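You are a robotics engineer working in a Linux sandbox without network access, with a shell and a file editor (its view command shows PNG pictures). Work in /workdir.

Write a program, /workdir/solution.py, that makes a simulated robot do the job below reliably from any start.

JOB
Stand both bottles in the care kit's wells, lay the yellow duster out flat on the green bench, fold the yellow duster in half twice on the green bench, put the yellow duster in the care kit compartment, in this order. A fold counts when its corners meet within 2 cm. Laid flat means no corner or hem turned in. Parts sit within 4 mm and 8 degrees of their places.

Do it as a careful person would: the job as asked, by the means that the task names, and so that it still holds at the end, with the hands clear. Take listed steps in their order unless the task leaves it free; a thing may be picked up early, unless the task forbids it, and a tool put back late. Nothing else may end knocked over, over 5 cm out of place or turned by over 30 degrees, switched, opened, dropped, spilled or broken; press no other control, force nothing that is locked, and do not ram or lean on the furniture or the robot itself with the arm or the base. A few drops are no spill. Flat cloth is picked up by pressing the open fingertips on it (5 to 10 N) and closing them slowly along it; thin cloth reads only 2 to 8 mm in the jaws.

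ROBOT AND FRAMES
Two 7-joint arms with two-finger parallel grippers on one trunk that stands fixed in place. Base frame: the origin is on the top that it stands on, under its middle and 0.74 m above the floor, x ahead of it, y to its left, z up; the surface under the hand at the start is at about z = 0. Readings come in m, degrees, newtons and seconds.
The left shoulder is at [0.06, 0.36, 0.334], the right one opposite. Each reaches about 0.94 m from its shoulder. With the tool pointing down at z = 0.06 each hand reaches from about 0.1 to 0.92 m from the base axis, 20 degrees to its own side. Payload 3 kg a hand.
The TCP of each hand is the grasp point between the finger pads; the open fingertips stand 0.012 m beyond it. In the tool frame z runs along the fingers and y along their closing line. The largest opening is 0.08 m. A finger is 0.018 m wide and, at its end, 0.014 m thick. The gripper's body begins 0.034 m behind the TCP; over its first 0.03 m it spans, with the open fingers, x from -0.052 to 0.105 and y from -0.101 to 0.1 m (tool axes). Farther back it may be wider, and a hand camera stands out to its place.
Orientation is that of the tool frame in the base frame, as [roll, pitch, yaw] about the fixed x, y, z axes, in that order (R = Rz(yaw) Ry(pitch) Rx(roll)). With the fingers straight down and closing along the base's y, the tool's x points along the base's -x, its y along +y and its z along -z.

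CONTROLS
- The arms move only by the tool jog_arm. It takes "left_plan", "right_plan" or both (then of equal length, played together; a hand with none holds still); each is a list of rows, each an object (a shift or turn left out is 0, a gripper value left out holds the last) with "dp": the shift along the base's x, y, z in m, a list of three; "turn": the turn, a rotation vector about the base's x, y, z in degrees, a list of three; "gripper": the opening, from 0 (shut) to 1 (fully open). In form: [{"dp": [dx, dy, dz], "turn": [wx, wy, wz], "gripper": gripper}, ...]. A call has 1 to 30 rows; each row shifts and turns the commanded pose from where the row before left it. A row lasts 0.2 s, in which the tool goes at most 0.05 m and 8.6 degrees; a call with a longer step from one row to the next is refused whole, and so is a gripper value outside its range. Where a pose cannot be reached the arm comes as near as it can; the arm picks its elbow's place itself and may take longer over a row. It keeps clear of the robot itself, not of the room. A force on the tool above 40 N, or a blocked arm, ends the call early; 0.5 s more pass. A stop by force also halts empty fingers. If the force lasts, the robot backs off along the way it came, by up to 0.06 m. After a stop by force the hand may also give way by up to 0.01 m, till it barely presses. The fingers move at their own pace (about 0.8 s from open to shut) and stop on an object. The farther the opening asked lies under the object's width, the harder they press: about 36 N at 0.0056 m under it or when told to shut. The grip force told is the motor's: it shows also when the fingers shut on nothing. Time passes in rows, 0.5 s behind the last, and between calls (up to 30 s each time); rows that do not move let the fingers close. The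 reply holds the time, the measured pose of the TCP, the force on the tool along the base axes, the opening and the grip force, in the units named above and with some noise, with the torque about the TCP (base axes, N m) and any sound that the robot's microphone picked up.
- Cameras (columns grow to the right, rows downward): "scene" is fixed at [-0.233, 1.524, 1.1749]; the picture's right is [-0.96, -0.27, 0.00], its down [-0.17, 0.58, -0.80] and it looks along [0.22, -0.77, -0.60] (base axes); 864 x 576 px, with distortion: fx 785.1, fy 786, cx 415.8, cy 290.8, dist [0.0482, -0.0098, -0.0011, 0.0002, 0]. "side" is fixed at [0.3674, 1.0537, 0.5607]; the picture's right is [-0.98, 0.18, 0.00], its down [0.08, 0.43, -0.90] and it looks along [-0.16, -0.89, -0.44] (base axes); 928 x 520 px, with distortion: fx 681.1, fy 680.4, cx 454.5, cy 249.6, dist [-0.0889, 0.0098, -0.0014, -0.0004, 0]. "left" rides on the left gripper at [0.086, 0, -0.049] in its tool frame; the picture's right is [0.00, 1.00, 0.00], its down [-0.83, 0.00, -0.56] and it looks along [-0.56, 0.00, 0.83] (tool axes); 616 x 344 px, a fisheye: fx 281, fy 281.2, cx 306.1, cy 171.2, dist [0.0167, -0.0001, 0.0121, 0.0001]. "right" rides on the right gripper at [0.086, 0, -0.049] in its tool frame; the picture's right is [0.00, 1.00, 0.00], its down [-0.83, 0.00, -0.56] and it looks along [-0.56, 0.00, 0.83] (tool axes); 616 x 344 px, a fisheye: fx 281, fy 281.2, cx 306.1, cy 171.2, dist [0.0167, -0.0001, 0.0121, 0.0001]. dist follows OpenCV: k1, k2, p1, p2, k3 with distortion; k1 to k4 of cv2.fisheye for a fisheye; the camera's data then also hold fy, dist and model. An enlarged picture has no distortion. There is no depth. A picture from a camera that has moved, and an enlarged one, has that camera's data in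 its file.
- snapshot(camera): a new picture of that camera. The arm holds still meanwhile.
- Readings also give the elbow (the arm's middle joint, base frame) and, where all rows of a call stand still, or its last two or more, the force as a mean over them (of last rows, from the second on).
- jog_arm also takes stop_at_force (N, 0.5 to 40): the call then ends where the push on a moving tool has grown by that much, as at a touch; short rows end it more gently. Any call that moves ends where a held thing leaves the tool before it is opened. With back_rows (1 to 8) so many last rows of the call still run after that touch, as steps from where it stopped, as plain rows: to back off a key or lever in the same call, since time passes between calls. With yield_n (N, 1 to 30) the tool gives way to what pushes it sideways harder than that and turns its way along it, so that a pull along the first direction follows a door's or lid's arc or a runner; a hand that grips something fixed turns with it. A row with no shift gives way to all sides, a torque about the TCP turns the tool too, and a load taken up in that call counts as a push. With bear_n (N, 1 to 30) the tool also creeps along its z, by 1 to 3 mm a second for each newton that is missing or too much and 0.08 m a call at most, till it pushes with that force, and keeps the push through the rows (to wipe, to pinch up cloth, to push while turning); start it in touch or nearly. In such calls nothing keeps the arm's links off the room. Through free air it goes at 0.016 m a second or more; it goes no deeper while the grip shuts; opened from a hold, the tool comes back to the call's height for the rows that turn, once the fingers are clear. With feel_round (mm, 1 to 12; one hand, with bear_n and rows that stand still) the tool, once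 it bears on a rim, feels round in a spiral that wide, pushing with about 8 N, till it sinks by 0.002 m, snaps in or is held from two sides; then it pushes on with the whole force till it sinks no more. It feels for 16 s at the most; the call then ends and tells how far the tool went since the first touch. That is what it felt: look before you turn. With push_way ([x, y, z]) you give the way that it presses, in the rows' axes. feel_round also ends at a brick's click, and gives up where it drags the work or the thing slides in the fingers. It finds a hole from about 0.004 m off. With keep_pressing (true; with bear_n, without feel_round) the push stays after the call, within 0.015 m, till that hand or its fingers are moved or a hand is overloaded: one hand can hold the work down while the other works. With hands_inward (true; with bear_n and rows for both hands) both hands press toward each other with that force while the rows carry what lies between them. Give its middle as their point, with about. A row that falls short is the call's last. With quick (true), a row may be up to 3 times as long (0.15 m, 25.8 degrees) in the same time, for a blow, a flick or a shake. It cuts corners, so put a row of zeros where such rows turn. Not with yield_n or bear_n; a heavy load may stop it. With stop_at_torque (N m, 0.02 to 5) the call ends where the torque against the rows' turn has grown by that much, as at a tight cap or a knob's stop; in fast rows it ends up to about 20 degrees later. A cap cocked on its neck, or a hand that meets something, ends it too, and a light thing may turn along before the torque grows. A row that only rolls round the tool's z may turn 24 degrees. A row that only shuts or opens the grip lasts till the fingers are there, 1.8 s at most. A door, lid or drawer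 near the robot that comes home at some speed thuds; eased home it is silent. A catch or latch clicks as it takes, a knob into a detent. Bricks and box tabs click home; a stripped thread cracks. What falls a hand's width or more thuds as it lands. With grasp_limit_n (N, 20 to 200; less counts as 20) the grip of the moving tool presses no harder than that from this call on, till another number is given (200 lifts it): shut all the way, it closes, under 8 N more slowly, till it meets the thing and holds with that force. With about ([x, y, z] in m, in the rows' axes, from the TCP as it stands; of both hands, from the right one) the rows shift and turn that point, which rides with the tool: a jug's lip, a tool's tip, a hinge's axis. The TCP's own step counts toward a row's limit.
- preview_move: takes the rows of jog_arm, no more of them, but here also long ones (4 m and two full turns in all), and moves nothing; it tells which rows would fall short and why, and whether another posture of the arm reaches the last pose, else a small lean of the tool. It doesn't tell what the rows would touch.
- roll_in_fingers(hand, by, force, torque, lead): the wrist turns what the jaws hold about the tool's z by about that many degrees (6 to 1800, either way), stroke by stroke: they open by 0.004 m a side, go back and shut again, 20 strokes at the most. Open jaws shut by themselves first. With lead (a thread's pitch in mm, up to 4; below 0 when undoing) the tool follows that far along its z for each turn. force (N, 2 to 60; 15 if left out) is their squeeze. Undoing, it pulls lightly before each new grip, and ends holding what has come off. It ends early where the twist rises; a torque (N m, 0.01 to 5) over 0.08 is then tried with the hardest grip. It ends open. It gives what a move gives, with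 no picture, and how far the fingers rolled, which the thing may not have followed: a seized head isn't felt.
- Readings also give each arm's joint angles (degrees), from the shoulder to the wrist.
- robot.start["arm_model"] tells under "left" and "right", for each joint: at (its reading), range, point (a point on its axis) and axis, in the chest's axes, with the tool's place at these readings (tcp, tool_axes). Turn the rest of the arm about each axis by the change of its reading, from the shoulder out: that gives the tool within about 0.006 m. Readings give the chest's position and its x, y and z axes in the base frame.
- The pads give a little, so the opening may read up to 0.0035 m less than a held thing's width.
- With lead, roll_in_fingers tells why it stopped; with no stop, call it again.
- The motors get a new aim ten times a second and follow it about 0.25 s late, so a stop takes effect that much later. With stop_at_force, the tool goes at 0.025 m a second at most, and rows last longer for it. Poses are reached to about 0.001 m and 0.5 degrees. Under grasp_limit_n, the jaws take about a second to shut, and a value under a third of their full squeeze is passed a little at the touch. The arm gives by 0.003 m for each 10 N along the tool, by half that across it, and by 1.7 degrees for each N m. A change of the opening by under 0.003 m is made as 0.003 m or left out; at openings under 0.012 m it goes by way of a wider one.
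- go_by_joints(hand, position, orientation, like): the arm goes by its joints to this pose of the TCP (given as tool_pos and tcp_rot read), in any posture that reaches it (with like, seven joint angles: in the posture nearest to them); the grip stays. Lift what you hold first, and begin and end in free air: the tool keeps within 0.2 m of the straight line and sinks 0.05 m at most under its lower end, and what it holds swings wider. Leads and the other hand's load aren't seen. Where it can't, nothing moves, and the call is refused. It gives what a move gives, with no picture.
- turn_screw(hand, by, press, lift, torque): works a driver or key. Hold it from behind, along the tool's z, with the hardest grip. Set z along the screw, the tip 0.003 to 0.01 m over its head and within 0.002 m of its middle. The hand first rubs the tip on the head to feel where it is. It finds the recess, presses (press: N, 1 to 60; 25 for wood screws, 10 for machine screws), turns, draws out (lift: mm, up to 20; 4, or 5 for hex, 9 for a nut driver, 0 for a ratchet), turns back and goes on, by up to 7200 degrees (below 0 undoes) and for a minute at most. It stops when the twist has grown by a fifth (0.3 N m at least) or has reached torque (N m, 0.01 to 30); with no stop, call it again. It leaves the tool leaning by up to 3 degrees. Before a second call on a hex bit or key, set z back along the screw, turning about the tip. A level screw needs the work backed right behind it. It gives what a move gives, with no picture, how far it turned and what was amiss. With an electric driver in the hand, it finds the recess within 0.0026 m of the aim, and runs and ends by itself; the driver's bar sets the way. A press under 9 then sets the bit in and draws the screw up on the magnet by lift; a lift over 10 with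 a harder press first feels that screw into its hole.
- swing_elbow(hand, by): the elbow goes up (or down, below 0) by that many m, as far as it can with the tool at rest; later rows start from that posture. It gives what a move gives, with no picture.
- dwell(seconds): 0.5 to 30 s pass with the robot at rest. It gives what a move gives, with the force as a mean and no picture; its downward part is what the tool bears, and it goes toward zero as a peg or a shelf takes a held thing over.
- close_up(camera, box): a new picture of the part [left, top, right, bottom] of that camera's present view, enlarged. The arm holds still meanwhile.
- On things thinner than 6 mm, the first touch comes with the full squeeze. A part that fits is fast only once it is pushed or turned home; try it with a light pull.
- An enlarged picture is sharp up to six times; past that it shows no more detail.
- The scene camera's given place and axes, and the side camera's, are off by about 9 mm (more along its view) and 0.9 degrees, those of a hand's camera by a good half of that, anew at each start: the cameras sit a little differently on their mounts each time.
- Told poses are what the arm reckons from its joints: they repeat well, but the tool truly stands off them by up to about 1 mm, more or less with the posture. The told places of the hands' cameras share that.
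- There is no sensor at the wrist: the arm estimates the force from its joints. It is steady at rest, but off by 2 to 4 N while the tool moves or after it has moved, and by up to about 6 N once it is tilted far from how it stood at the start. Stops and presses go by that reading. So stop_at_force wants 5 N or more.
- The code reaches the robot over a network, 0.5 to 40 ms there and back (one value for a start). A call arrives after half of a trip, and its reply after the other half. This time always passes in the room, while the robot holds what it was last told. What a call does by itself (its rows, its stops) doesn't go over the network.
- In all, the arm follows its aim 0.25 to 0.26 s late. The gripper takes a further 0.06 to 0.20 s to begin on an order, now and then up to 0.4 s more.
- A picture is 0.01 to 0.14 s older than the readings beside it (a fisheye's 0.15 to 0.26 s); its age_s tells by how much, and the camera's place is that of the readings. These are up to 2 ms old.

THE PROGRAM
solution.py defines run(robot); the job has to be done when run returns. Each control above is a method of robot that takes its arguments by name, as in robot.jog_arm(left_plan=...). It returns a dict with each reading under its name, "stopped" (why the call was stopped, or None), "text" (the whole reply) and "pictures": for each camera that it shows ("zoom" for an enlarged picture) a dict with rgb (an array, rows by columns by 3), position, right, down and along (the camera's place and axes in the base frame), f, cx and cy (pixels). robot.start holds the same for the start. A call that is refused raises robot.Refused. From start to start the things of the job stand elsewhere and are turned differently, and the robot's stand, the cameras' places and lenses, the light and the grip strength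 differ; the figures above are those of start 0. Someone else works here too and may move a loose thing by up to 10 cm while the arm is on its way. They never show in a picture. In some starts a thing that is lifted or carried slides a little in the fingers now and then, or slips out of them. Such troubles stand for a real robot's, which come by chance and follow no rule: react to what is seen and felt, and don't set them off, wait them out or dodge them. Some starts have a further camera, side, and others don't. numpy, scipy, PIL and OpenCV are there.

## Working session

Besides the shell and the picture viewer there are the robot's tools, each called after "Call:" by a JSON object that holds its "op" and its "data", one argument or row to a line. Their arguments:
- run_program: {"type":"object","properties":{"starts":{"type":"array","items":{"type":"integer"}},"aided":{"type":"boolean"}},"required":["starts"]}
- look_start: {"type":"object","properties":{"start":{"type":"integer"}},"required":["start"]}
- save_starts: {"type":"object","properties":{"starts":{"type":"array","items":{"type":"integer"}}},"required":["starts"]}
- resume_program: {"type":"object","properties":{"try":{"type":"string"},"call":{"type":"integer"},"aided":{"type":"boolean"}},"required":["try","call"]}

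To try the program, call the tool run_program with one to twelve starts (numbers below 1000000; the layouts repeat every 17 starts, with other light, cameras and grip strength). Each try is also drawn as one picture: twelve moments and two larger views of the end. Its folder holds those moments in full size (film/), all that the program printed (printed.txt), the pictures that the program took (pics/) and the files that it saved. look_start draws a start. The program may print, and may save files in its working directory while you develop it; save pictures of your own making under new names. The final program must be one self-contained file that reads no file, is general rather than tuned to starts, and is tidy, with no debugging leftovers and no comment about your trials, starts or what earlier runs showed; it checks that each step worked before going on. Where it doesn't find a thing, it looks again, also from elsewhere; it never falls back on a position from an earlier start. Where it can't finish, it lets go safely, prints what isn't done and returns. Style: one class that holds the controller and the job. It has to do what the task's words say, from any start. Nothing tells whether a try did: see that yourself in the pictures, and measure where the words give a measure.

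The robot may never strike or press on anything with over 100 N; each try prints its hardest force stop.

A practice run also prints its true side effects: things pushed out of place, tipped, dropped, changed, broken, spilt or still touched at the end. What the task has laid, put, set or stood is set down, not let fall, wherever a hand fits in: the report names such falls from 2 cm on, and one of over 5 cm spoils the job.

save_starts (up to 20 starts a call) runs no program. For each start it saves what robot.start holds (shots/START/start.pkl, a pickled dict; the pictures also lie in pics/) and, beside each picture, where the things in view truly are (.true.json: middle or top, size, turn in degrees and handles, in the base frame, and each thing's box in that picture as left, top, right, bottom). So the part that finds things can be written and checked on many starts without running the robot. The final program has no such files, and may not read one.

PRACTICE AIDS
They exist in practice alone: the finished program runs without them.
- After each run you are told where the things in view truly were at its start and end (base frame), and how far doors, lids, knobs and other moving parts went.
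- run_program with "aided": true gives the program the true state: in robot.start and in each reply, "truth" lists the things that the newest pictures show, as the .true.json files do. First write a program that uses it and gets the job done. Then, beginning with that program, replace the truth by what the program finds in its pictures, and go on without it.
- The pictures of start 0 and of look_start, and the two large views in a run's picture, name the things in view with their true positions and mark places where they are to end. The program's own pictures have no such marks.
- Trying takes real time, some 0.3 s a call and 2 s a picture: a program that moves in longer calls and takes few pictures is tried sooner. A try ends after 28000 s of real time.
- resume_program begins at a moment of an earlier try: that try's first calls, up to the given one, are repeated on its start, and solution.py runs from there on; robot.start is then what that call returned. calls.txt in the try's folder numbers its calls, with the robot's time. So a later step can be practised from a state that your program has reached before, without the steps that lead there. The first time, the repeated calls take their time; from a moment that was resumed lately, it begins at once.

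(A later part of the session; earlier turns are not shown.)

```bash
cd /workdir; cat src/30_seeing.py
```

```text
    # ------------------------------------------------------------------ seeing

    def picture(self, hand, target=None, width=360):
        """An enlarged view, so many pixels of the hand's camera wide, around a point if one is given."""
        camera = self.robot.start['pictures'][hand]
        size = np.array(camera['rgb'].shape[1::-1])
        middle = size * [0.5, 0.39]
        if target is not None:
            pose = self.measured(hand)
            rotation = rotation_of(pose)
            middle = pixels_of(dict(camera, place=pose[:3] + rotation.apply(CAMERA_MOUNT),
                                    axes=rotation.apply(CAMERA_AXES).T), target)
        middle = np.clip(middle, [width / 2, 40], size - [width / 2, 40])
        half = np.minimum(width / 2, np.minimum(middle, size - middle))
        box = [int(value) for value in (*(middle - half), *(middle + half))]
        view = self.robot.close_up(camera=hand, box=box)['pictures']['zoom']
        view = self.placed(dict(view, hand=hand), self.camera_error[hand])
        self.add_colours(view)
        self.hide_fingers(view)
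        return view

    @staticmethod
    def placed(view, error):
        """The view with its camera's place and axes corrected by the mounting error."""
        axes = np.array([view['right'], view['down'], view['along']], float).T
        return dict(view, place=np.array(view['position']) + axes @ error[:3],
                    axes=axes @ Rotation.from_rotvec(error[3:]).as_matrix())

    def add_colours(self, view):
        """Adds log redness, blueness and brightness, each measured against the green bench."""
        red, green, blue = np.moveaxis(np.log(blurred(view['rgb'], 0.8) + 4), 2, 0)
        colours = np.dstack([red - green, blue - green, green])
        lit = colours[::3, ::3].reshape(-1, 3)
        lit = lit[(lit[:, 2] > np.log(35)) & (lit[:, 1] < 0.05)]
        known = self.bench_colour.get(view['hand'])
        limit = np.percentile(lit[:, 0], 5) + 0.12 if known is None else known[0] + 0.12
        bench = lit[lit[:, 0] < limit]
        if known is None or len(bench) > 3000:
            self.bench_colour[view['hand']] = np.median(bench, axis=0)
        view['red'], view['blue'], view['light'] = np.moveaxis(colours - self.bench_colour[view['hand']], 2, 0)
        view['bench'] = (view['red'] < 0.14) & (np.abs(view['blue']) < 0.17) & (view['light'] > -1.2)
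        view['yellow'] = (view['blue'] < -0.33) & (view['red'] > 0.15)
        smooth = blurred(view['rgb'], 0.8) / np.exp(self.bench_colour[view['hand']][2])
        view['smooth'] = np.dstack([smooth, np.ones(smooth.shape[:2])]).astype(np.float32)

    def hide_fingers(self, view):
        """Marks the part of a view that the hand's own fingers may cover."""
        pose = self.measured(view['hand'])
        half = self.state[view['hand'] + '_opening'] / 2
        hidden = np.zeros(view['bench'].shape, np.uint8)
        for side in (-1, 1):
            corners = grid([-0.012, 0.012], side * (half + np.array([-0.002, 0.018])), [-0.04, 0.014])
            corners[:, 1] += side * 0.012 * (corners[:, 2] < 0) * (np.abs(corners[:, 1]) > half + 0.01)
            pixels = pixels_of(view, pose[:3] + rotation_of(pose).apply(corners))
            cv2.fillConvexPoly(hidden, cv2.convexHull(np.clip(pixels, -5000, 5000).astype(np.int32)), 1)
        view['hidden'] = hidden > 0
        view['smooth'][view['hidden'], 3] = 0

    def calibrate(self, views):
        """Finds how the hand cameras truly sit, so that the bench's grain agrees between views."""
        patch, search = 36, 12
        grains = []
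        for view in views:
            grain = top_view(view, blurred(view['light'], 0.8), MAP_ORIGIN, MAP_SHAPE, MAP_CELL)
            bench = top_view(view, view['bench'], MAP_ORIGIN, MAP_SHAPE, MAP_CELL) > 0.99
            bench = cv2.erode(bench.astype(np.uint8), disc(4)).astype(np.float32)
            grain = (grain - blurred(grain * bench, 3.5) / np.maximum(blurred(bench, 3.5), 1e-3)) * bench
            grains.append((np.clip(grain, -0.04, 0.04), cv2.blur(bench, (patch, patch), anchor=(0, 0)) > 0.85))
        matches = []
        for a, b in itertools.combinations(range(len(views)), 2):
            pairs = []
            for row, column in np.argwhere((grains[a][1] & grains[b][1])[::14, ::14]) * 14:
                around = grains[b][0][max(row - search, 0):row + patch + search,
                                      max(column - search, 0):column + patch + search]
                if around.shape != (patch + 2 * search,) * 2:
                    continue
                scores = cv2.matchTemplate(around, grains[a][0][row:row + patch, column:column + patch],
                                           cv2.TM_CCOEFF_NORMED)
                peak = peak_of(scores)
                if peak is not None and scores.max() > 0.33:
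                    middle = np.array([row, column]) + (patch - 1) / 2
                    pairs.append([middle, middle + peak - search])
            if len(pairs) > 3:
                points = np.pad(MAP_ORIGIN + MAP_CELL * np.array(pairs), ((0, 0), (0, 0), (0, 1)))
                matches.append([(views[i], pixels_of(views[i], points[:, k])) for k, i in enumerate((a, b))])
        spread = np.tile([0.003] * 3 + [0.005] * 3, 2)

        def misfit(scaled):
            error = dict(zip(HANDS, (scaled * spread).reshape(2, 6)))
            gaps = [np.subtract(*(on_level(self.placed(view, error[view['hand']]), pixels, 0.0)
                                  for view, pixels in match)).ravel() for match in matches]
            return np.concatenate([*gaps, scaled * 0.001])

        scaled = np.zeros(12)
        for tolerance in (0.004, 0.001):
            scaled = least_squares(misfit, scaled, loss='cauchy', f_scale=tolerance, diff_step=1e-3).x
        self.camera_error = dict(zip(HANDS, (scaled * spread).reshape(2, 6)))
        return [self.placed(view, self.camera_error[view['hand']]) for view in views]

    def map_bench(self, views):
        """Adds the bench that these views show to the map of free room."""
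        for view in views:
            seen = top_view(view, view['bench'], MAP_ORIGIN, MAP_SHAPE, MAP_CELL) > 0.5
            self.free |= cv2.morphologyEx(seen.astype(np.uint8), cv2.MORPH_OPEN, disc(3)) > 0
        _, parts, stats, _ = cv2.connectedComponentsWithStats(self.free.astype(np.uint8))
        bench = parts == 1 + np.argmax(stats[1:, cv2.CC_STAT_AREA])
        self.walls = (MAP_ORIGIN[0] + MAP_CELL * np.flatnonzero(bench.sum(axis=1) > 40)[-1] - 0.008,
                      MAP_ORIGIN[1] + MAP_CELL * np.flatnonzero(bench.sum(axis=0) > 40)[0] + 0.008)
        free = bench.astype(np.uint8)
        if self.kit is not None:
            outline = self.on_kit(np.array([[1, 1], [1, -1], [-1, -1], [-1, 1]]) * (KIT_HALF + 0.02))
            cv2.fillPoly(free, [np.rint((outline - MAP_ORIGIN) / MAP_CELL)[:, ::-1].astype(np.int32)], 1)
        for place, _ in self.bottles.values():
            cv2.circle(free, np.rint((place - MAP_ORIGIN) / MAP_CELL)[::-1].astype(int).tolist(), 25, 1, -1)
        cloth = max((self.cloth_mask(view, MAP_CELL) for view in views), key=np.sum)
        self.free |= cv2.dilate(cloth, disc(3)) > 0
        free = cv2.morphologyEx(free | cv2.dilate(cloth, disc(3)), cv2.MORPH_CLOSE, disc(4))
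        self.room = cv2.distanceTransform(free, cv2.DIST_L2, 5) * MAP_CELL

    @staticmethod
    def cloth_mask(view, cell):
        """The duster's silhouette on the map, in cells of this size."""
        shape = np.rint(np.array(MAP_SHAPE) * MAP_CELL / cell).astype(int)
        yellow = top_view(view, view['yellow'], MAP_ORIGIN, shape, cell, 0.002) > 0.5
        bench = top_view(view, view['bench'], MAP_ORIGIN, shape, cell, 0.002) > 0.5
        count, parts, stats, _ = cv2.connectedComponentsWithStats(yellow.astype(np.uint8))
        mask = np.zeros(shape, np.uint8)
        for part in 1 + np.argsort(-stats[1:, cv2.CC_STAT_AREA])[:min(count - 1, 4)]:
            piece = (parts == part).astype(np.uint8)
            rim = cv2.dilate(piece, disc(round(0.01 / cell))) > cv2.dilate(piece, disc(round(0.004 / cell)))
            if piece.sum() * cell ** 2 > 0.004 and bench[rim].mean() > 0.4:
                outlines, _ = cv2.findContours(piece, cv2.RETR_EXTERNAL, cv2.CHAIN_APPROX_NONE)
                return cv2.drawContours(mask, outlines, -1, 1, -1)
        return mask

    def find_kit(self, views):
        """The kit's (x, y, yaw) from its red floor and its outline, or None."""
        floor = np.max([top_view(view, (view['red'] > 0.66) & (view['blue'] > -0.02), MAP_ORIGIN, MAP_SHAPE,
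                                 MAP_CELL, KIT_FLOOR) for view in views], axis=0) > 0.5
        floor = cv2.morphologyEx(floor.astype(np.uint8), cv2.MORPH_OPEN, disc(17))
        outlines, _ = cv2.findContours(floor, cv2.RETR_EXTERNAL, cv2.CHAIN_APPROX_NONE)
        if not outlines:
            return None
        middle, size, angle = cv2.minAreaRect(max(outlines, key=cv2.contourArea))
        if not all(0.16 < side * MAP_CELL < 0.23 for side in size):
            return None
        middle = MAP_ORIGIN + MAP_CELL * np.array(middle[::-1])
        block = grid(np.linspace(0.115, 0.155, 4), np.linspace(-0.09, 0.09, 12))

        def wood(yaw):
            points = raised(middle + turned(block, yaw), KIT_TOP)
            return sum(sampled(view, ((view['red'] > 0.28) & (view['light'] < 0.3)).astype(np.float32), points).sum()
                       for view in views)

        yaw = max(-angle + np.arange(0, 360, 90), key=wood)
        views = sorted(views, key=lambda view: np.linalg.norm(view['place'][:2] - middle))[:4]
        return self.fit_kit(views, [*(middle - turned(COMPARTMENT_MIDDLE, yaw)), wrapped(yaw)], 0.003)[0]

    @staticmethod
    def fit_kit(views, start, step):
        """Moves the kit's model onto the edges in these views."""
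        ring = np.array([heading(angle) for angle in range(0, 360, 15)])
        outlines = []
        for view in views:
            camera = turned(view['place'][:2] - start[:2], -start[2])
            points = [raised(bottle['well'] + ring * (bottle['radius'] + 0.001), KIT_TOP) for bottle in BOTTLES.values()]
            normals = [ring, ring]
            for normal in np.array([[1, 0], [0, 1], [-1, 0], [0, -1]]):
                line = (normal + np.outer(np.linspace(-0.9, 0.9, 16), across(normal))) * KIT_HALF
                points.append(raised(line, KIT_TOP if camera @ normal < np.abs(normal) @ KIT_HALF else 0.0))
                normals.append(np.tile(normal, (16, 1)))
            outlines.append((np.concatenate(points), raised(turned(np.concatenate(normals), start[2]), 0.0)))

        def score(candidates, gap):
            total = 0
            for view, (points, normals) in zip(views, outlines):
                places = np.array([kit[:2] + turned(points[:, :2], kit[2]) for kit in candidates])
                total = total + edge_strength(view, raised(places, points[:, 2]), normals, gap)
            return total / len(views)

        return climbed(score, start, (step, step, step * 400))

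    @staticmethod
    def bottle_likeness(view, bottle, places, floor):
        """How well (0 to 1) the colours in a view fit this bottle standing at each place."""
        neutral = (view['red'] > 0.05) & (view['red'] < 0.45) & (view['blue'] > -0.12) & ~view['hidden']
        toward = view['place'][:2] - places
        toward /= np.linalg.norm(toward, axis=1, keepdims=True) + 1e-9

        def mean_of(image, radius, z, angles):
            points = np.stack([places + radius * turned(toward, angle) for angle in angles], axis=1)
            return sampled(view, image.astype(np.float32), raised(points, floor + z)).mean(axis=1)

        cap = (0.006, bottle['height'] - 0.002, range(0, 360, 60))
        shoulder = (0.7 * bottle['radius'] + 0.3 * CAP_RADIUS, bottle['height'] - CAP_HEIGHT - 0.7 * SHOULDER_HEIGHT,
                    range(-75, 76, 30))
        likeness = mean_of(neutral, *cap) * mean_of(neutral if bottle['white'] else view['yellow'], *shoulder)
        cap_light = mean_of(view['light'], *cap)
        if not bottle['white']:
            return likeness * (cap_light < 0.4)
        return (likeness * mean_of(view['light'] > 0.15, *shoulder)
                * np.clip((mean_of(view['light'], *shoulder) - cap_light) / 0.4, 0, 1))

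    def find_bottle(self, views, name, near=None, floor=0.0):
        """Where this bottle stands, or None; near limits the search to the reach of a nudge."""
        bottle = BOTTLES[name]
        if near is None:
            places = grid(np.arange(0.1, self.walls[0], 0.003), np.arange(self.walls[1], 0.15, 0.003))
        else:
            places = near + grid(*[np.arange(-0.13, 0.13, 0.002)] * 2)
        likeness = np.array([self.bottle_likeness(view, bottle, places, floor) for view in views])
        best = np.argmax(likeness.sum(axis=0))
        witnesses = [view for view, like in zip(views, likeness[:, best]) if like > 0.5]
        if len(witnesses) < min(2, len(views)):
            return None
        return self.fit_bottle(witnesses, bottle, places[best], floor)[0]

    @staticmethod
    def fit_bottle(views, bottle, start, floor):
        """Moves a standing bottle's model onto the edges in these views."""
        outlines = []
        top, radius = bottle['height'], bottle['radius']
        for view in views:
            toward = view['place'][:2] - start
            points, normals = [], []
            for size, low, high in ((radius, 0.03, top - CAP_HEIGHT - SHOULDER_HEIGHT), (CAP_RADIUS, top - CAP_HEIGHT, top)):
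                tangent = np.degrees(np.arccos(min(size / np.linalg.norm(toward), 1)))
                for side, z in itertools.product((-1, 1), np.linspace(low, high, 10)):
                    normals.append(heading(bearing(toward) + side * tangent))
                    points.append([*(size * normals[-1]), floor + z])
            for size, z, facing in ((CAP_RADIUS, top - 0.0005, 180), (CAP_RADIUS, top - CAP_HEIGHT, 0),
                                    (radius, bottle['label'][1], 0)):
                for angle in np.linspace(-70, 70, 14):
                    normals.append(heading(bearing(toward) + facing + angle))
                    points.append([*(size * normals[-1]), floor + z])
            outlines.append((np.array(points), raised(normals, 0.0)))

        def score(candidates, gap):
            return np.mean([edge_strength(view, raised(candidates, 0.0)[:, None] + points, normals, gap)
                            for view, (points, normals) in zip(views, outlines)], axis=0)

        return climbed(score, start, (0.0015, 0.0015))

    def survey(self):
        """Looks over the bench from several poses with both hands, calibrates, and finds the things."""
        views = []
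        for x, y, z, yaw, pitch, roll in ((0.42, 0.33, 0.4, 0, 15, 0), (0.45, 0.22, 0.33, -65, 25, 0),
                                          (0.4, 0.36, 0.3, 35, 5, 0), (0.44, 0.2, 0.36, 0, 18, 12)):
            self.move({hand: pose_of((x, side * y), z, side * yaw, pitch, side * roll) for hand, side in SIDE.items()},
                      {'rows': 1})
            views += [self.picture(hand) for hand in HANDS]
        views = self.calibrate(views)
        self.map_bench(views)
        self.kit = self.find_kit(views)
        for name in BOTTLES:
            place = self.find_bottle(views, name)
            if place is not None:
                self.bottles[name] = (place, 0.0)
        self.map_bench(views)

    def look_at(self, hand, target, distance=0.3, yaw=None, width=300, clear=True):
        """Takes a picture of a point from about that far, from a pose that is free and close by."""
        options = grid(np.arange(-180, 181, 15), [5, 15, 26, 36, 46], [-20, 0, 20], [distance, distance * 1.12])
        poses = np.column_stack([np.zeros((len(options), 3)), options[:, :3], np.full(len(options), FULL_OPENING)])
        sight = np.array([-np.sin(np.radians(28)), 0, np.cos(np.radians(28))])
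        poses[:, :3] = target - rotation_of(poses).apply(CAMERA_MOUNT + options[:, 3:] * sight)
        aside = {OTHER[hand]: self.resting(OTHER[hand])} if clear else {}
        cost = (np.abs(poses[:, 3] - (self.aim[hand][3] if yaw is None else yaw)) / (90 if yaw is None else 30)
                + np.hypot(poses[:, 4] - 26, poses[:, 5]) / 20 + options[:, 3] / distance
                + 300 * np.maximum(0.012 - self.pair_margins({hand: poses, **aside}), 0))
        self.travel({hand: poses[np.argmin(cost)], **aside})
        return self.picture(hand, target, width)
```

```bash
cd /workdir; cat src/40_bottles.py; cat dev/debug.py dev/starts.py dev/build.sh
```

```text
    # ------------------------------------------------------------------ bottles

    def plan_bottle(self, name):
        """The hand, and its poses at the bottle's cap and in the well, for carrying it upright."""
        bottle, (place, floor) = BOTTLES[name], self.bottles[name]
        well, grip = self.on_kit(bottle['well']), bottle['height'] - 0.004
        others, self.bottles = self.bottles, {key: spot for key, spot in self.bottles.items() if key != name}
        yaws, plans = np.arange(-180.0, 181.0, 10.0), []
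        for hand, pitch in itertools.product(HANDS, range(-40, 65, 10)):
            picks = np.array([pose_of(place, floor + grip, yaw, pitch, opening=0.06) for yaw in yaws])
            drops = np.array([pose_of(well, KIT_FLOOR + grip, yaw, pitch, opening=0.04) for yaw in yaws])
            lacks = [np.maximum(0.011 - np.min([self.margins(hand, stage) for stage in (
                poses, changed(poses, z=poses[0, 2] + 0.04), drawn_back(poses, 0.05))], axis=0), 0)
                for poses in (picks, drops)]
            cost = (300 * np.add.outer(*lacks) + np.abs(np.subtract.outer(yaws, yaws)) / 150
                    + np.abs(yaws - self.aim[hand][3])[:, None] / 200 + abs(pitch) / (40 if pitch > 0 else 25)
                    + (1.5 if hand == LEFT else 0))
            pick, drop = np.unravel_index(np.argmin(cost), cost.shape)
            plans.append((cost.min(), hand, picks[pick], drops[drop]))
        self.bottles = others
        return min(plans, key=lambda plan: plan[0])[1:]

    def take_bottle(self, name):
        """Grips the bottle by its cap. Returns the hand and its pose in the well, or None."""
        hand, pick, drop = self.plan_bottle(name)
        self.travel({hand: changed(drawn_back(pick, 0.05), opening=FULL_OPENING), OTHER[hand]: self.resting(OTHER[hand])})
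        place, floor = self.bottles.pop(name)
        seen = self.find_bottle([self.picture(hand, pick[:3] - [0, 0, 0.03], 260)], name, place, floor)
        if seen is None:
            return None
        if np.linalg.norm(seen - place) > 0.015:
            self.bottles[name] = (seen, floor)
            return None
        pick = changed(pick, xy=seen)
        if self.move({hand: drawn_back(pick, 0.035)}, {hand: pick, 'step': 0.02}, {'rows': 1}):
            self.move({hand: changed(pick, opening=0.03)}, {hand: changed(pick, opening=0.0)}, {'rows': 1})
        if self.holds_cap(hand):
            return hand, drop
        self.let_go(hand, 0.06)
        return None

    def holds_cap(self, hand):
        return abs(self.state[hand + '_opening'] - 2 * CAP_RADIUS) < 0.005 and self.aim[hand][6] == 0

    def let_go(self, hand, opening):
        """Opens the jaws where they are and draws the hand back."""
        self.load.pop(hand, None)
        pose = changed(self.aim[hand], opening=opening)
        self.move({hand: pose}, {hand: drawn_back(pose, 0.05), 'step': 0.025}, {'rows': 1})

    def set_in_well(self, hand, name, drop):
        """Carries the held bottle low to its well and eases it in."""
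        bottle, seated = BOTTLES[name], drop[2]
        self.load[hand] = np.array([[0, 0, -depth, bottle['radius']]
                                    for depth in (0.03, 0.055, bottle['height'] - bottle['radius'] - 0.006)])
        over = changed(drop, z=seated + KIT_TOP - KIT_FLOOR + 0.008, opening=0.0)
        aside = changed(over, xy=over[:2] + (0.035 + 0.0004 * max(over[4], 0)) * heading(over[3]))
        if self.margins(hand, aside)[0] < 0:
            aside = over
        self.travel({hand: aside}, over[2], step=0.03)
        view = self.picture(hand, raised(over[:2], KIT_TOP), 320)
        self.kit, score = self.fit_kit([view], self.kit, 0.001)
        log('kit', self.kit, score, 'aside', aside[:2] - over[:2])
        over = changed(over, xy=self.on_kit(bottle['well']))
        self.move({hand: over}, {'rows': 1})
        self.move({hand: changed(over, z=seated - 0.002)}, step=0.005, stop_at_force=6)
        log('RES first', name, self.aim[hand][2] - seated, over)
        if self.aim[hand][2] > seated + 0.012:
            self.move({hand: self.aim[hand], 'rows': 2}, bear_n=10, feel_round=4, push_way=[0, 0, -1])
            log('RES felt', name, self.aim[hand][2] - seated, self.aim[hand][:2] - over[:2])

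    def look_for_bottle(self, name, near):
        """Looks for a bottle from above where it last was, then from elsewhere."""
        views = []
        for target, yaw in ((near, None), (near, 60), (self.kit[:2], 0), ((0.42, -0.15), 0)):
            views.append(self.look_at(RIGHT, raised(target, 0.05), 0.33, yaw, 360))
            place = self.find_bottle(views[-2:], name, near if len(views) < 3 else None)
            if place is not None:
                self.bottles[name] = (place, 0.0)
                return
        raise Trouble('the ' + name + ' is not to be seen standing')

    def stow_bottle(self, name):
        """Stands a bottle in its well, and sees that it stands there."""
        bottle, last = BOTTLES[name], np.array([0.45, -0.3])
        for _ in range(6):
            if name not in self.bottles:
                self.look_for_bottle(name, last)
            last = self.bottles[name][0]
            held = self.take_bottle(name)
            if not held:
                continue
            hand, drop = held
            try:
                self.set_in_well(hand, name, drop)
            except Trouble:
                if self.holds_cap(hand):
                    raise
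            last = self.aim[hand][:2]
            self.let_go(hand, 0.04)
            well = self.on_kit(bottle['well'])
            if np.linalg.norm(last - well) < 0.02:
                view = self.picture(hand, raised(well, 0.07), 260)
                place = self.find_bottle([view], name, well, KIT_FLOOR)
                log('RES check', name, None if place is None else place - well)
                if place is not None and np.linalg.norm(place - well) < 0.007:
                    self.bottles[name] = (well, KIT_FLOOR)
                    return
        raise Trouble('the ' + name + ' is not in its well')


# ======================= development only =======================
import time, pickle
np.set_printoptions(precision=3, suppress=True, linewidth=220)
LOG = open('log.txt', 'w')
def log(*a):
    print(*a, file=LOG, flush=True)

class Spy:
    def __init__(self, robot):
        self.last = 0; self.r = robot; self.start = robot.start; self.Refused = robot.Refused
        self.t0 = time.time(); self.n = 0; self.truth = {}; self.note(robot.start)
        self.id = STARTS.get(tuple(robot.start['left_tool_pos']), -1)
    def note(self, s):
        for t in s.get('truth') or []:
            self.truth[t['name']] = t
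            if t['name'] == 'yellow duster' and t['own_corners'] != getattr(self, 'last', 0) and s.get('pictures'):
                self.last = t['own_corners']
                C = np.array(t['own_corners'])
                log('   truth', t['own_corners'], 'open', t['lies_open'], 'top', t['top_z'], 'sides', np.linalg.norm(C - np.roll(C, -1, 0), axis=1))
    def __getattr__(self, name):
        f = getattr(self.r, name)
        def call(**kw):
            s = f(**kw); self.n += 1
            head = f"  #{self.n} {name} rt={time.time()-self.t0:.0f} t={s.get('clock')}"
            if name == 'jog_arm':
                extra = [l for l in s['text'].split('\n') if not l.startswith(('clock', 'left_', 'right_', 'chest', 'left joints', 'right joints', 'stop'))]
                for h in HANDS:
                    if h + '_plan' in kw:
                        head += f" | {h[0]}{len(kw[h+'_plan'])} {s[h+'_tool_pos']} F={s[h+'_wrist_force']} o={s[h+'_opening']} g={s[h+'_finger_force']}"
                if s['stopped'] or extra: head += f"\n  !! {s['stopped']} {extra} q={s['left_joint angles']} {s['right_joint angles']}"
            log(head); self.note(s)
            return s
        return call

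def note(self, what, poses=None, cost=0):
    duster = self.duster
    self.count = getattr(self, 'count', 0) + 1
    v = duster['view']; mid = duster['middle']; cell = 0.001; o = mid - 0.24
    im = np.clip(top_view(v, v['rgb'], o, (480, 480), cell, 0.002), 0, 255).astype(np.uint8)[..., ::-1].copy()
    px = lambda p: tuple(int(round(t)) for t in ((np.asarray(p)[:2] - o) / cell)[::-1])
    T = self.robot.truth.get('yellow duster')
    if T:
        for c in T['own_corners']: cv2.circle(im, px(c), 5, (0, 0, 255), 1, cv2.LINE_AA)
    for h, p in (poses or {}).items():
        u = heading(p[3] + 90) * p[6] / 2
        cv2.line(im, px(p[:2] - u), px(p[:2] + u), (255, 0, 0) if h == LEFT else (255, 0, 255), 2, cv2.LINE_AA)
    cv2.putText(im, f"{self.robot.id}.{self.count} {what} a={duster['area']:.2f} T={T['lies_open'] if T else '-'}", (3, 470), 0, 0.8, (255, 255, 255), 2, cv2.LINE_AA)
    cv2.imwrite(f'n{self.count:02d}.jpg', im)
    log('RES note', self.count, what, round(cost, 1), round(duster['area'], 3), T['lies_open'] if T else '', 'call', self.robot.n, 'rt', round(time.time() - self.robot.t0))
    keep = {k: v[k] for k in v if k not in ('red', 'blue', 'light', 'bench', 'yellow', 'smooth')}
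    pickle.dump(dict(view=keep, truth=T, kit=self.kit, bottles=self.bottles, walls=self.walls, room=None if self.room is None else self.room.astype(np.float16), err=self.camera_error, bench=self.bench_colour, aim=self.aim, call=self.robot.n), open(f'n{self.count:02d}.pkl', 'wb'))
Job.note = note
STARTS = {(0.5503, 0.1035, 0.286): 0, (0.548, 0.114, 0.3115): 1, (0.4896, 0.2441, 0.2997): 2, (0.5553, 0.0669, 0.2746): 3, (0.5507, 0.0892, 0.2775): 4, (0.5421, 0.1229, 0.3454): 5, (0.688, 0.0439, 0.2787): 6, (0.5425, 0.2642, 0.3113): 7, (0.6076, 0.0269, 0.3172): 8, (0.6471, 0.2633, 0.2941): 9, (0.5973, 0.1106, 0.3308): 10, (0.5456, 0.1255, 0.2842): 11, (0.4985, 0.2054, 0.3186): 12, (0.6318, 0.0697, 0.289): 13, (0.4937, 0.2403, 0.3406): 14, (0.5952, 0.3514, 0.3019): 15, (0.5111, 0.1836, 0.3231): 16, (0.5549, 0.0803, 0.3468): 17, (0.5059, 0.0915, 0.3389): 18, (0.5528, 0.1733, 0.3532): 19}
#!/bin/bash
# build.sh [experiment.py]
cd /workdir
if [ -z "$1" ]; then cat src/*.py > solution.py; else cat $(ls src/*.py | grep -v 99_) dev/starts.py dev/debug.py $1 > solution.py; fi
python3 -c "import ast;ast.parse(open('solution.py').read())" && wc -l solution.py
```

```bash
cd /workdir; cat src/50_cloth.py
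```

```text
    # ------------------------------------------------------------------ seeing the duster

    def see_duster(self, near):
        """The duster's outline as seen from above; looks again if it isn't seen whole."""
        targets = [near, near, (0.38, 0.3), (0.38, -0.1)]
        for attempt in range(len(targets)):
            target = np.array(targets[attempt])
            hand = LEFT if target[1] > -0.08 else RIGHT
            view = self.look_at(hand, raised(target, 0.0), 0.46 + 0.03 * attempt, 0, 310 + 16 * attempt)
            mask = self.cloth_mask(view, 0.001)
            if not mask.any():
                continue
            outline = max(cv2.findContours(mask, cv2.RETR_EXTERNAL, cv2.CHAIN_APPROX_NONE)[0], key=len)
            outline = MAP_ORIGIN + 0.001 * outline[:, 0, ::-1]
            middle = (outline.min(axis=0) + outline.max(axis=0)) / 2
            beyond = outline + 0.006 * (outline - middle) / np.linalg.norm(outline - middle, axis=1, keepdims=True)
            if sampled(view, view['smooth'], raised(beyond, 0.0))[:, 3].min() > 0.5:
                return self.described(view, outline)
            targets.insert(attempt + 1, middle)
        raise Trouble('the duster is not to be seen')

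    @staticmethod
    def described(view, outline):
        """Area, middle and convex corners of an outline, which runs anticlockwise with points 2 mm apart."""
        area = cv2.contourArea(outline.astype(np.float32), True)
        outline = outline if area > 0 else outline[::-1]
        outline = np.mean([np.roll(outline, shift, axis=0) for shift in (-1, 0, 1)], axis=0)
        length = np.cumsum(np.linalg.norm(outline - np.roll(outline, 1, axis=0), axis=1))
        steps = np.arange(0, length[-1], 0.002)
        outline = np.column_stack([np.interp(steps, length, column, period=length[-1]) for column in outline.T])
        count = len(outline)
        before, after = (np.roll(outline, shift, axis=0) - outline for shift in (8, -8))
        angles = (np.degrees(np.arctan2(*before.T[::-1]) - np.arctan2(*after.T[::-1]))) % 360
        corners = []
        for index in np.flatnonzero((angles < 135) & (angles <= np.min(
                [np.roll(angles, shift) for shift in range(-7, 8)], axis=0))):
            lines, runs = [], []
            for way in (1, -1):
                points = outline[(index + way * np.arange(3, count // 2)) % count]
                run = 8
                while run < min(len(points), 160):
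                    off = (points[:run] - points[0]) @ across(unit(points[run] - points[0]))
                    bend = unit(points[run] - points[run - 5]) @ unit(points[run - 5] - points[max(run - 25, 0)])
                    if np.abs(off).max() > 0.002 + 0.00008 * run or bend < 0.8:
                        break
                    run += 1
                near = points[:int(np.clip(run - 3, 6, 25))]
                direction = np.linalg.svd(near - near.mean(axis=0))[2][0]
                lines.append((near.mean(axis=0), direction * np.sign(direction @ (near[-1] - near[0]))))
                runs.append(points[max(run - 3, 0)])
            (first, along), (second, back) = lines
            angle = (bearing(back) - bearing(along)) % 360
            point = outline[index]
            if 30 < angle < 150:
                point = first + along * ((second - first) @ across(back)) / (along @ across(back))
            blunt = np.linalg.norm(outline - point, axis=1).min()
            corners.append(dict(tip=outline[index], point=point if blunt < 0.012 else outline[index], blunt=blunt,
                                angle=angle, sides=(along, back), ends=runs,
                                inward=unit(unit(before[index]) + unit(after[index]))))
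        shading = np.linalg.norm(blurred(view['smooth'][..., :3], 0.5) - blurred(view['smooth'][..., :3], 2.5), axis=2)
        shading = (shading / np.linalg.norm(view['smooth'][..., :3], axis=2).clip(0.05)).astype(np.float32)
        for corner in corners:
            patch = corner['point'] + grid(*[np.arange(0.007, 0.045, 0.001)] * 2) @ np.array(corner['sides'])
            corner['rough'] = np.percentile(sampled(view, shading, raised(patch, 0.002)), 97)
            corner['runs'] = [np.linalg.norm(end - corner['point']) for end in corner['ends']]
        return dict(outline=outline, area=abs(area) / DUSTER ** 2, corners=corners, view=view,
                    middle=(outline.min(axis=0) + outline.max(axis=0)) / 2)

    # ------------------------------------------------------------------ handling the duster

    def ground_room(self, points):
        """How far points on the bench are from anything that stands on it."""
        cells = np.clip(np.rint((points - MAP_ORIGIN) / MAP_CELL).astype(int), 0, np.array(MAP_SHAPE) - 1)
        off_kit = np.maximum(np.abs(turned(points - self.kit[:2], -self.kit[2])) - KIT_HALF, 0)
        return np.minimum(self.room[cells[..., 0], cells[..., 1]], np.linalg.norm(off_kit, axis=-1))

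    @staticmethod
    def touch_height(pose):
        """The TCP's height when the fingertips touch the bare bench."""
        return 0.012 * np.cos(np.radians(pose[4])) + 0.007 * abs(np.sin(np.radians(pose[4])))

    def holds_cloth(self, hand):
        return self.aim[hand][6] == 0 and self.state[hand + '_opening'] > 0.0008

    def hover(self, poses):
        """Brings hands to these poses; a hand without one goes to rest."""
        self.travel({hand: poses.get(hand, self.resting(hand)) for hand in HANDS}, 0.13)

    def pinch(self, poses, clear):
        """Presses the open fingertips on the cloth and closes them. Returns whether all hands hold it."""
        def at(height):
            return {hand: changed(pose, z=self.touch_height(pose) + height) for hand, pose in poses.items()}

        self.move(at(clear))
        for hand in poses:
            self.move({hand: at(0.005)[hand], 'step': 0.005}, {hand: at(-0.001)[hand], 'step': 0.002}, stop_at_force=8)
        log('touch', {h: round(self.aim[h][2] - self.touch_height(poses[h]), 4) for h in poses})
        pressed = {hand: changed(pose, z=self.measured(hand)[2] - 0.0025) for hand, pose in poses.items()}
        self.move(pressed)
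        for _ in range(3):
            if self.move({hand: changed(pose, opening=0.0) for hand, pose in pressed.items()}, {'rows': 1}):
                break
            pressed = {hand: changed(pose, z=pose[2] + 0.001) for hand, pose in pressed.items()}
        self.move({hand: changed(self.aim[hand], z=0.035, opening=0.0) for hand in poses}, step=0.012)
        log('RES pinch', {h: (self.state[h + '_opening'], self.state[h + '_finger_force'], poses[h][[0, 1, 3, 4, 6]]) for h in poses})
        return all(self.holds_cloth(hand) for hand in poses)

    def drop_cloth(self):
        """Lowers whatever cloth is held to the bench, opens the jaws and lifts the hands."""
        hands = [hand for hand in HANDS if self.aim[hand][6] == 0]
        low, high = self.leaned({hand: [changed(self.aim[hand], z=z) for z in (0.024, 0.1)] for hand in hands})
        self.move(low, *({hand: changed(pose, opening=0.04) for hand, pose in leg.items()} for leg in (low, high)))

    def place_for(self, size, wish):
        """The middle of a free patch of bench of this size (along x and y), close to the wished one."""
        middles = grid(np.arange(0.3, 0.5, 0.01), np.arange(-0.1, 0.3, 0.01))
        patch = grid(*(np.linspace(-length / 2, length / 2, 12) for length in size))
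        room = self.ground_room(middles[:, None] + patch).min(axis=1)
        return middles[np.argmin(np.linalg.norm(middles - wish, axis=1) + 5 * np.maximum(0.06 - room, 0))]

    def hang_out(self, spot):
        """Lifts the duster by one spot and trails it out along y, which brings a corner to its far end."""
        pose, play = spot
        middle = self.place_for((0.16, 0.46), (0.42, 0.2))
        ways = []
        for way in (1, -1):
            begin, end = middle - [0, 0.23 * way], middle + [0, 0.23 * way]
            stops = [(pose[:2], 0.014), (pose[:2], 0.1), ((pose[:2] + begin) / 2, 0.34), (begin, 0.44)]
            stops += [(begin + (end - begin) * share, z) for share, z in ((0.15, 0.4), (0.45, 0.28), (0.8, 0.11), (1, 0.024))]
            ways.append((0, [np.array([changed(pose, xy=xy, z=z) for xy, z in stops])], [play]))
        cost, index, legs = self.plan_tracks(ways)
        self.note('hang', legs[0], cost)
        self.hover(legs[1])
        if self.pinch(legs[0], 0.03):
            self.move(*shut(legs[1:]))
            self.trailing = ways[index][1][0][3, :2]
        self.drop_cloth()
        return middle

    def lay_way(self, poses, direction, turn, apart, depth):
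        """Two tracks that lift the duster at these poses, turn it, and lay it down in a direction."""
        centre, half = (poses[0][:2] + poses[1][:2]) / 2, (poses[0][:2] - poses[1][:2]) / 2
        middle = self.place_for(np.abs(direction) * depth + np.abs(across(direction)) * (apart + 0.04), (0.4, 0.05))
        begin, end, top = middle - direction * (depth / 2 + 0.02), middle + direction * (depth / 2 - 0.01), depth + 0.035
        stops = [(centre + (begin - centre) * share, z, share, np.linalg.norm(half))
                 for share, z in ((0, 0.014), (0, 0.1), (0.33, 0.24), (0.66, top), (1, top))]
        stops += [(begin + (end - begin) * share, z, 1, apart / 2)
                  for share, z in ((0.12, top - 0.045), (0.5, top * 0.5), (0.85, 0.07), (1, 0.02))]
        return [np.array([changed(pose, xy=xy + side * reach * turned(unit(half), turn * share), z=z, yaw=pose[3] + turn * share)
                          for xy, z, share, reach in stops]) for side, pose in zip((1, -1), poses)]

    def plan_spread(self, spots, inward, known):
        """The cost, legs and direction of the best way to lay the duster down from two spots."""
        poses, plays = zip(*spots)
        line = poses[0][:2] - poses[1][:2]
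        widest, depth = (0.39, 0.25) if inward is None else (0.28, DUSTER)
        apart = np.linalg.norm(line) if known else max(min(np.linalg.norm(line) + 0.05, widest), np.linalg.norm(line))
        ways, directions = [], []
        for angle, side in itertools.product(range(0, 360, 90), (1, -1)):
            turn = wrapped(angle + 90 * side - bearing(line))
            if abs(turn) < 120 and (inward is None or turned(inward, turn) @ heading(angle) < 0):
                ways.append((abs(turn) / 90, self.lay_way(poses, heading(angle), turn, apart, depth), plays))
                directions.append(heading(angle))
        cost, index, legs = self.plan_tracks(ways)
        return cost, legs, directions[index]

    def spread(self, legs, direction, known):
        """Lifts the duster by two spots, stretches it between the hands and lays it down."""
        self.hover(legs[1])
        if not self.pinch(legs[0], 0.015) or not self.move(*shut(legs[1:5])):
            return self.drop_cloth()
        self.raise_elbows()
        lay = shut(legs[5:])
        if not known:
            line = self.aim[LEFT][:2] - self.aim[RIGHT][:2]
            wider = unit(line) * min(0.05, (0.41 - np.linalg.norm(line)) / 2)
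            self.move({hand: changed(self.aim[hand], xy=self.aim[hand][:2] + SIDE[hand] * wider) for hand in HANDS},
                      step=0.003, stop_at_force=6)
            apart = np.linalg.norm(self.aim[LEFT][:2] - self.aim[RIGHT][:2]) - 0.004
            log('RES stretch', round(np.linalg.norm(line), 3), round(apart, 3))
            lay = self.leaned({hand: [changed(leg[hand], xy=(leg[LEFT][:2] + leg[RIGHT][:2] + SIDE[hand] * apart * unit(line)) / 2)
                                      for leg in lay] for hand in HANDS})
        if not self.move(*lay, step=0.035):
            return self.drop_cloth()
        low = {hand: changed(pose, z=self.touch_height(pose) + 0.005) for hand, pose in lay[-1].items()}
        opened = {hand: changed(pose, opening=0.03) for hand, pose in low.items()}
        self.move({**low, 'step': 0.003}, opened, {hand: changed(pose, z=0.08) for hand, pose in opened.items()})

    def tip_spot(self, duster, tip):
        """A pinch across a tip of the outline: its pose, and by how much its yaw may differ."""
        outline = duster['outline']
        inward = unit(outline[np.linalg.norm(outline - tip, axis=1) < 0.05].mean(axis=0) - tip)
        return pose_of(tip + 0.018 * inward, 0.014, bearing(inward), opening=0.05), 35

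    def corner_spot(self, corner, side):
        """A pinch in a corner, for carrying the hem on this side of it."""
        along, other = corner['sides'][side], corner['sides'][1 - side]
        w, b = 0.04, 0.008
        return pose_of(corner['point'] + (b + w / 2) * other + 0.009 * along, 0.014, bearing(other) - 90, opening=w), 0

    def spread_options(self, duster):
        """(merit, spots, direction from the hem into the cloth, both are corners) of hems that can be carried."""
        def merit(corner):
            return (1 - abs(corner['angle'] - 90) / 40 - corner['blunt'] / 0.012 - corner['rough'] / 0.08
                    - max(0, 0.05 - min(corner['runs'])) / 0.05)

        options = []
        outline = duster['outline']
        for corner, side in itertools.product(duster['corners'], (0, 1)):
            if merit(corner) < 0 or corner['runs'][side] < 0.1:
                continue
            along = unit(corner['ends'][side] - corner['point'])
            inward = across(along) * (1, -1)[side]
            offsets = outline - corner['point']
            reach = np.where(np.abs(offsets @ inward) < 0.025 + 0.12 * offsets @ along, offsets @ along, 0)
            end, length = outline[np.argmax(reach)], reach.max()
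            if not 0.22 < length < 0.33:
                continue
            mate = min(duster['corners'], key=lambda other: np.linalg.norm(other['point'] - end))
            if np.linalg.norm(mate['point'] - end) < 0.03 and merit(mate) > 0 and length > 0.275:
                options.append((merit(corner) + merit(mate) + 1 - abs(length - DUSTER) / 0.03,
                                [self.corner_spot(corner, side), self.corner_spot(mate, 1 - side)], inward, True))
            else:
                options.append((merit(corner) - abs(length - 0.29) / 0.1,
                                [self.corner_spot(corner, side), self.tip_spot(duster, end)], inward, False))
        return options

    def open_up(self, duster):
        """One move toward a flat duster. Returns where it then lies."""
        self.duster = duster
        options = sorted(self.spread_options(duster), key=lambda option: -option[0])[:3]
        outline = duster['outline'][::2]
        apart = np.linalg.norm(outline[:, None] - outline, axis=2)
        tips = [self.tip_spot(duster, outline[index]) for index in np.unravel_index(np.argmax(apart), apart.shape)]
        if apart.max() > 0.3:
            options.append((-1, tips, None, False))
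        for merit, spots, inward, known in options:
            cost, legs, direction = self.plan_spread(spots, inward, known)
            log('  option', round(merit, 2), round(cost, 2), known, direction)
            if cost < 14:
                self.note('corners' if known else 'tips' if inward is None else 'hem', legs[0], cost)
                self.spread(legs, direction, known)
                return np.mean([pose[:2] for pose in legs[6].values()], axis=0)
        if self.trailing is not None:
            return self.hang_out(min(tips, key=lambda spot: np.linalg.norm(spot[0][:2] - self.trailing)))
        return self.hang_out(max(tips, key=lambda spot: spot[0][1]))
```

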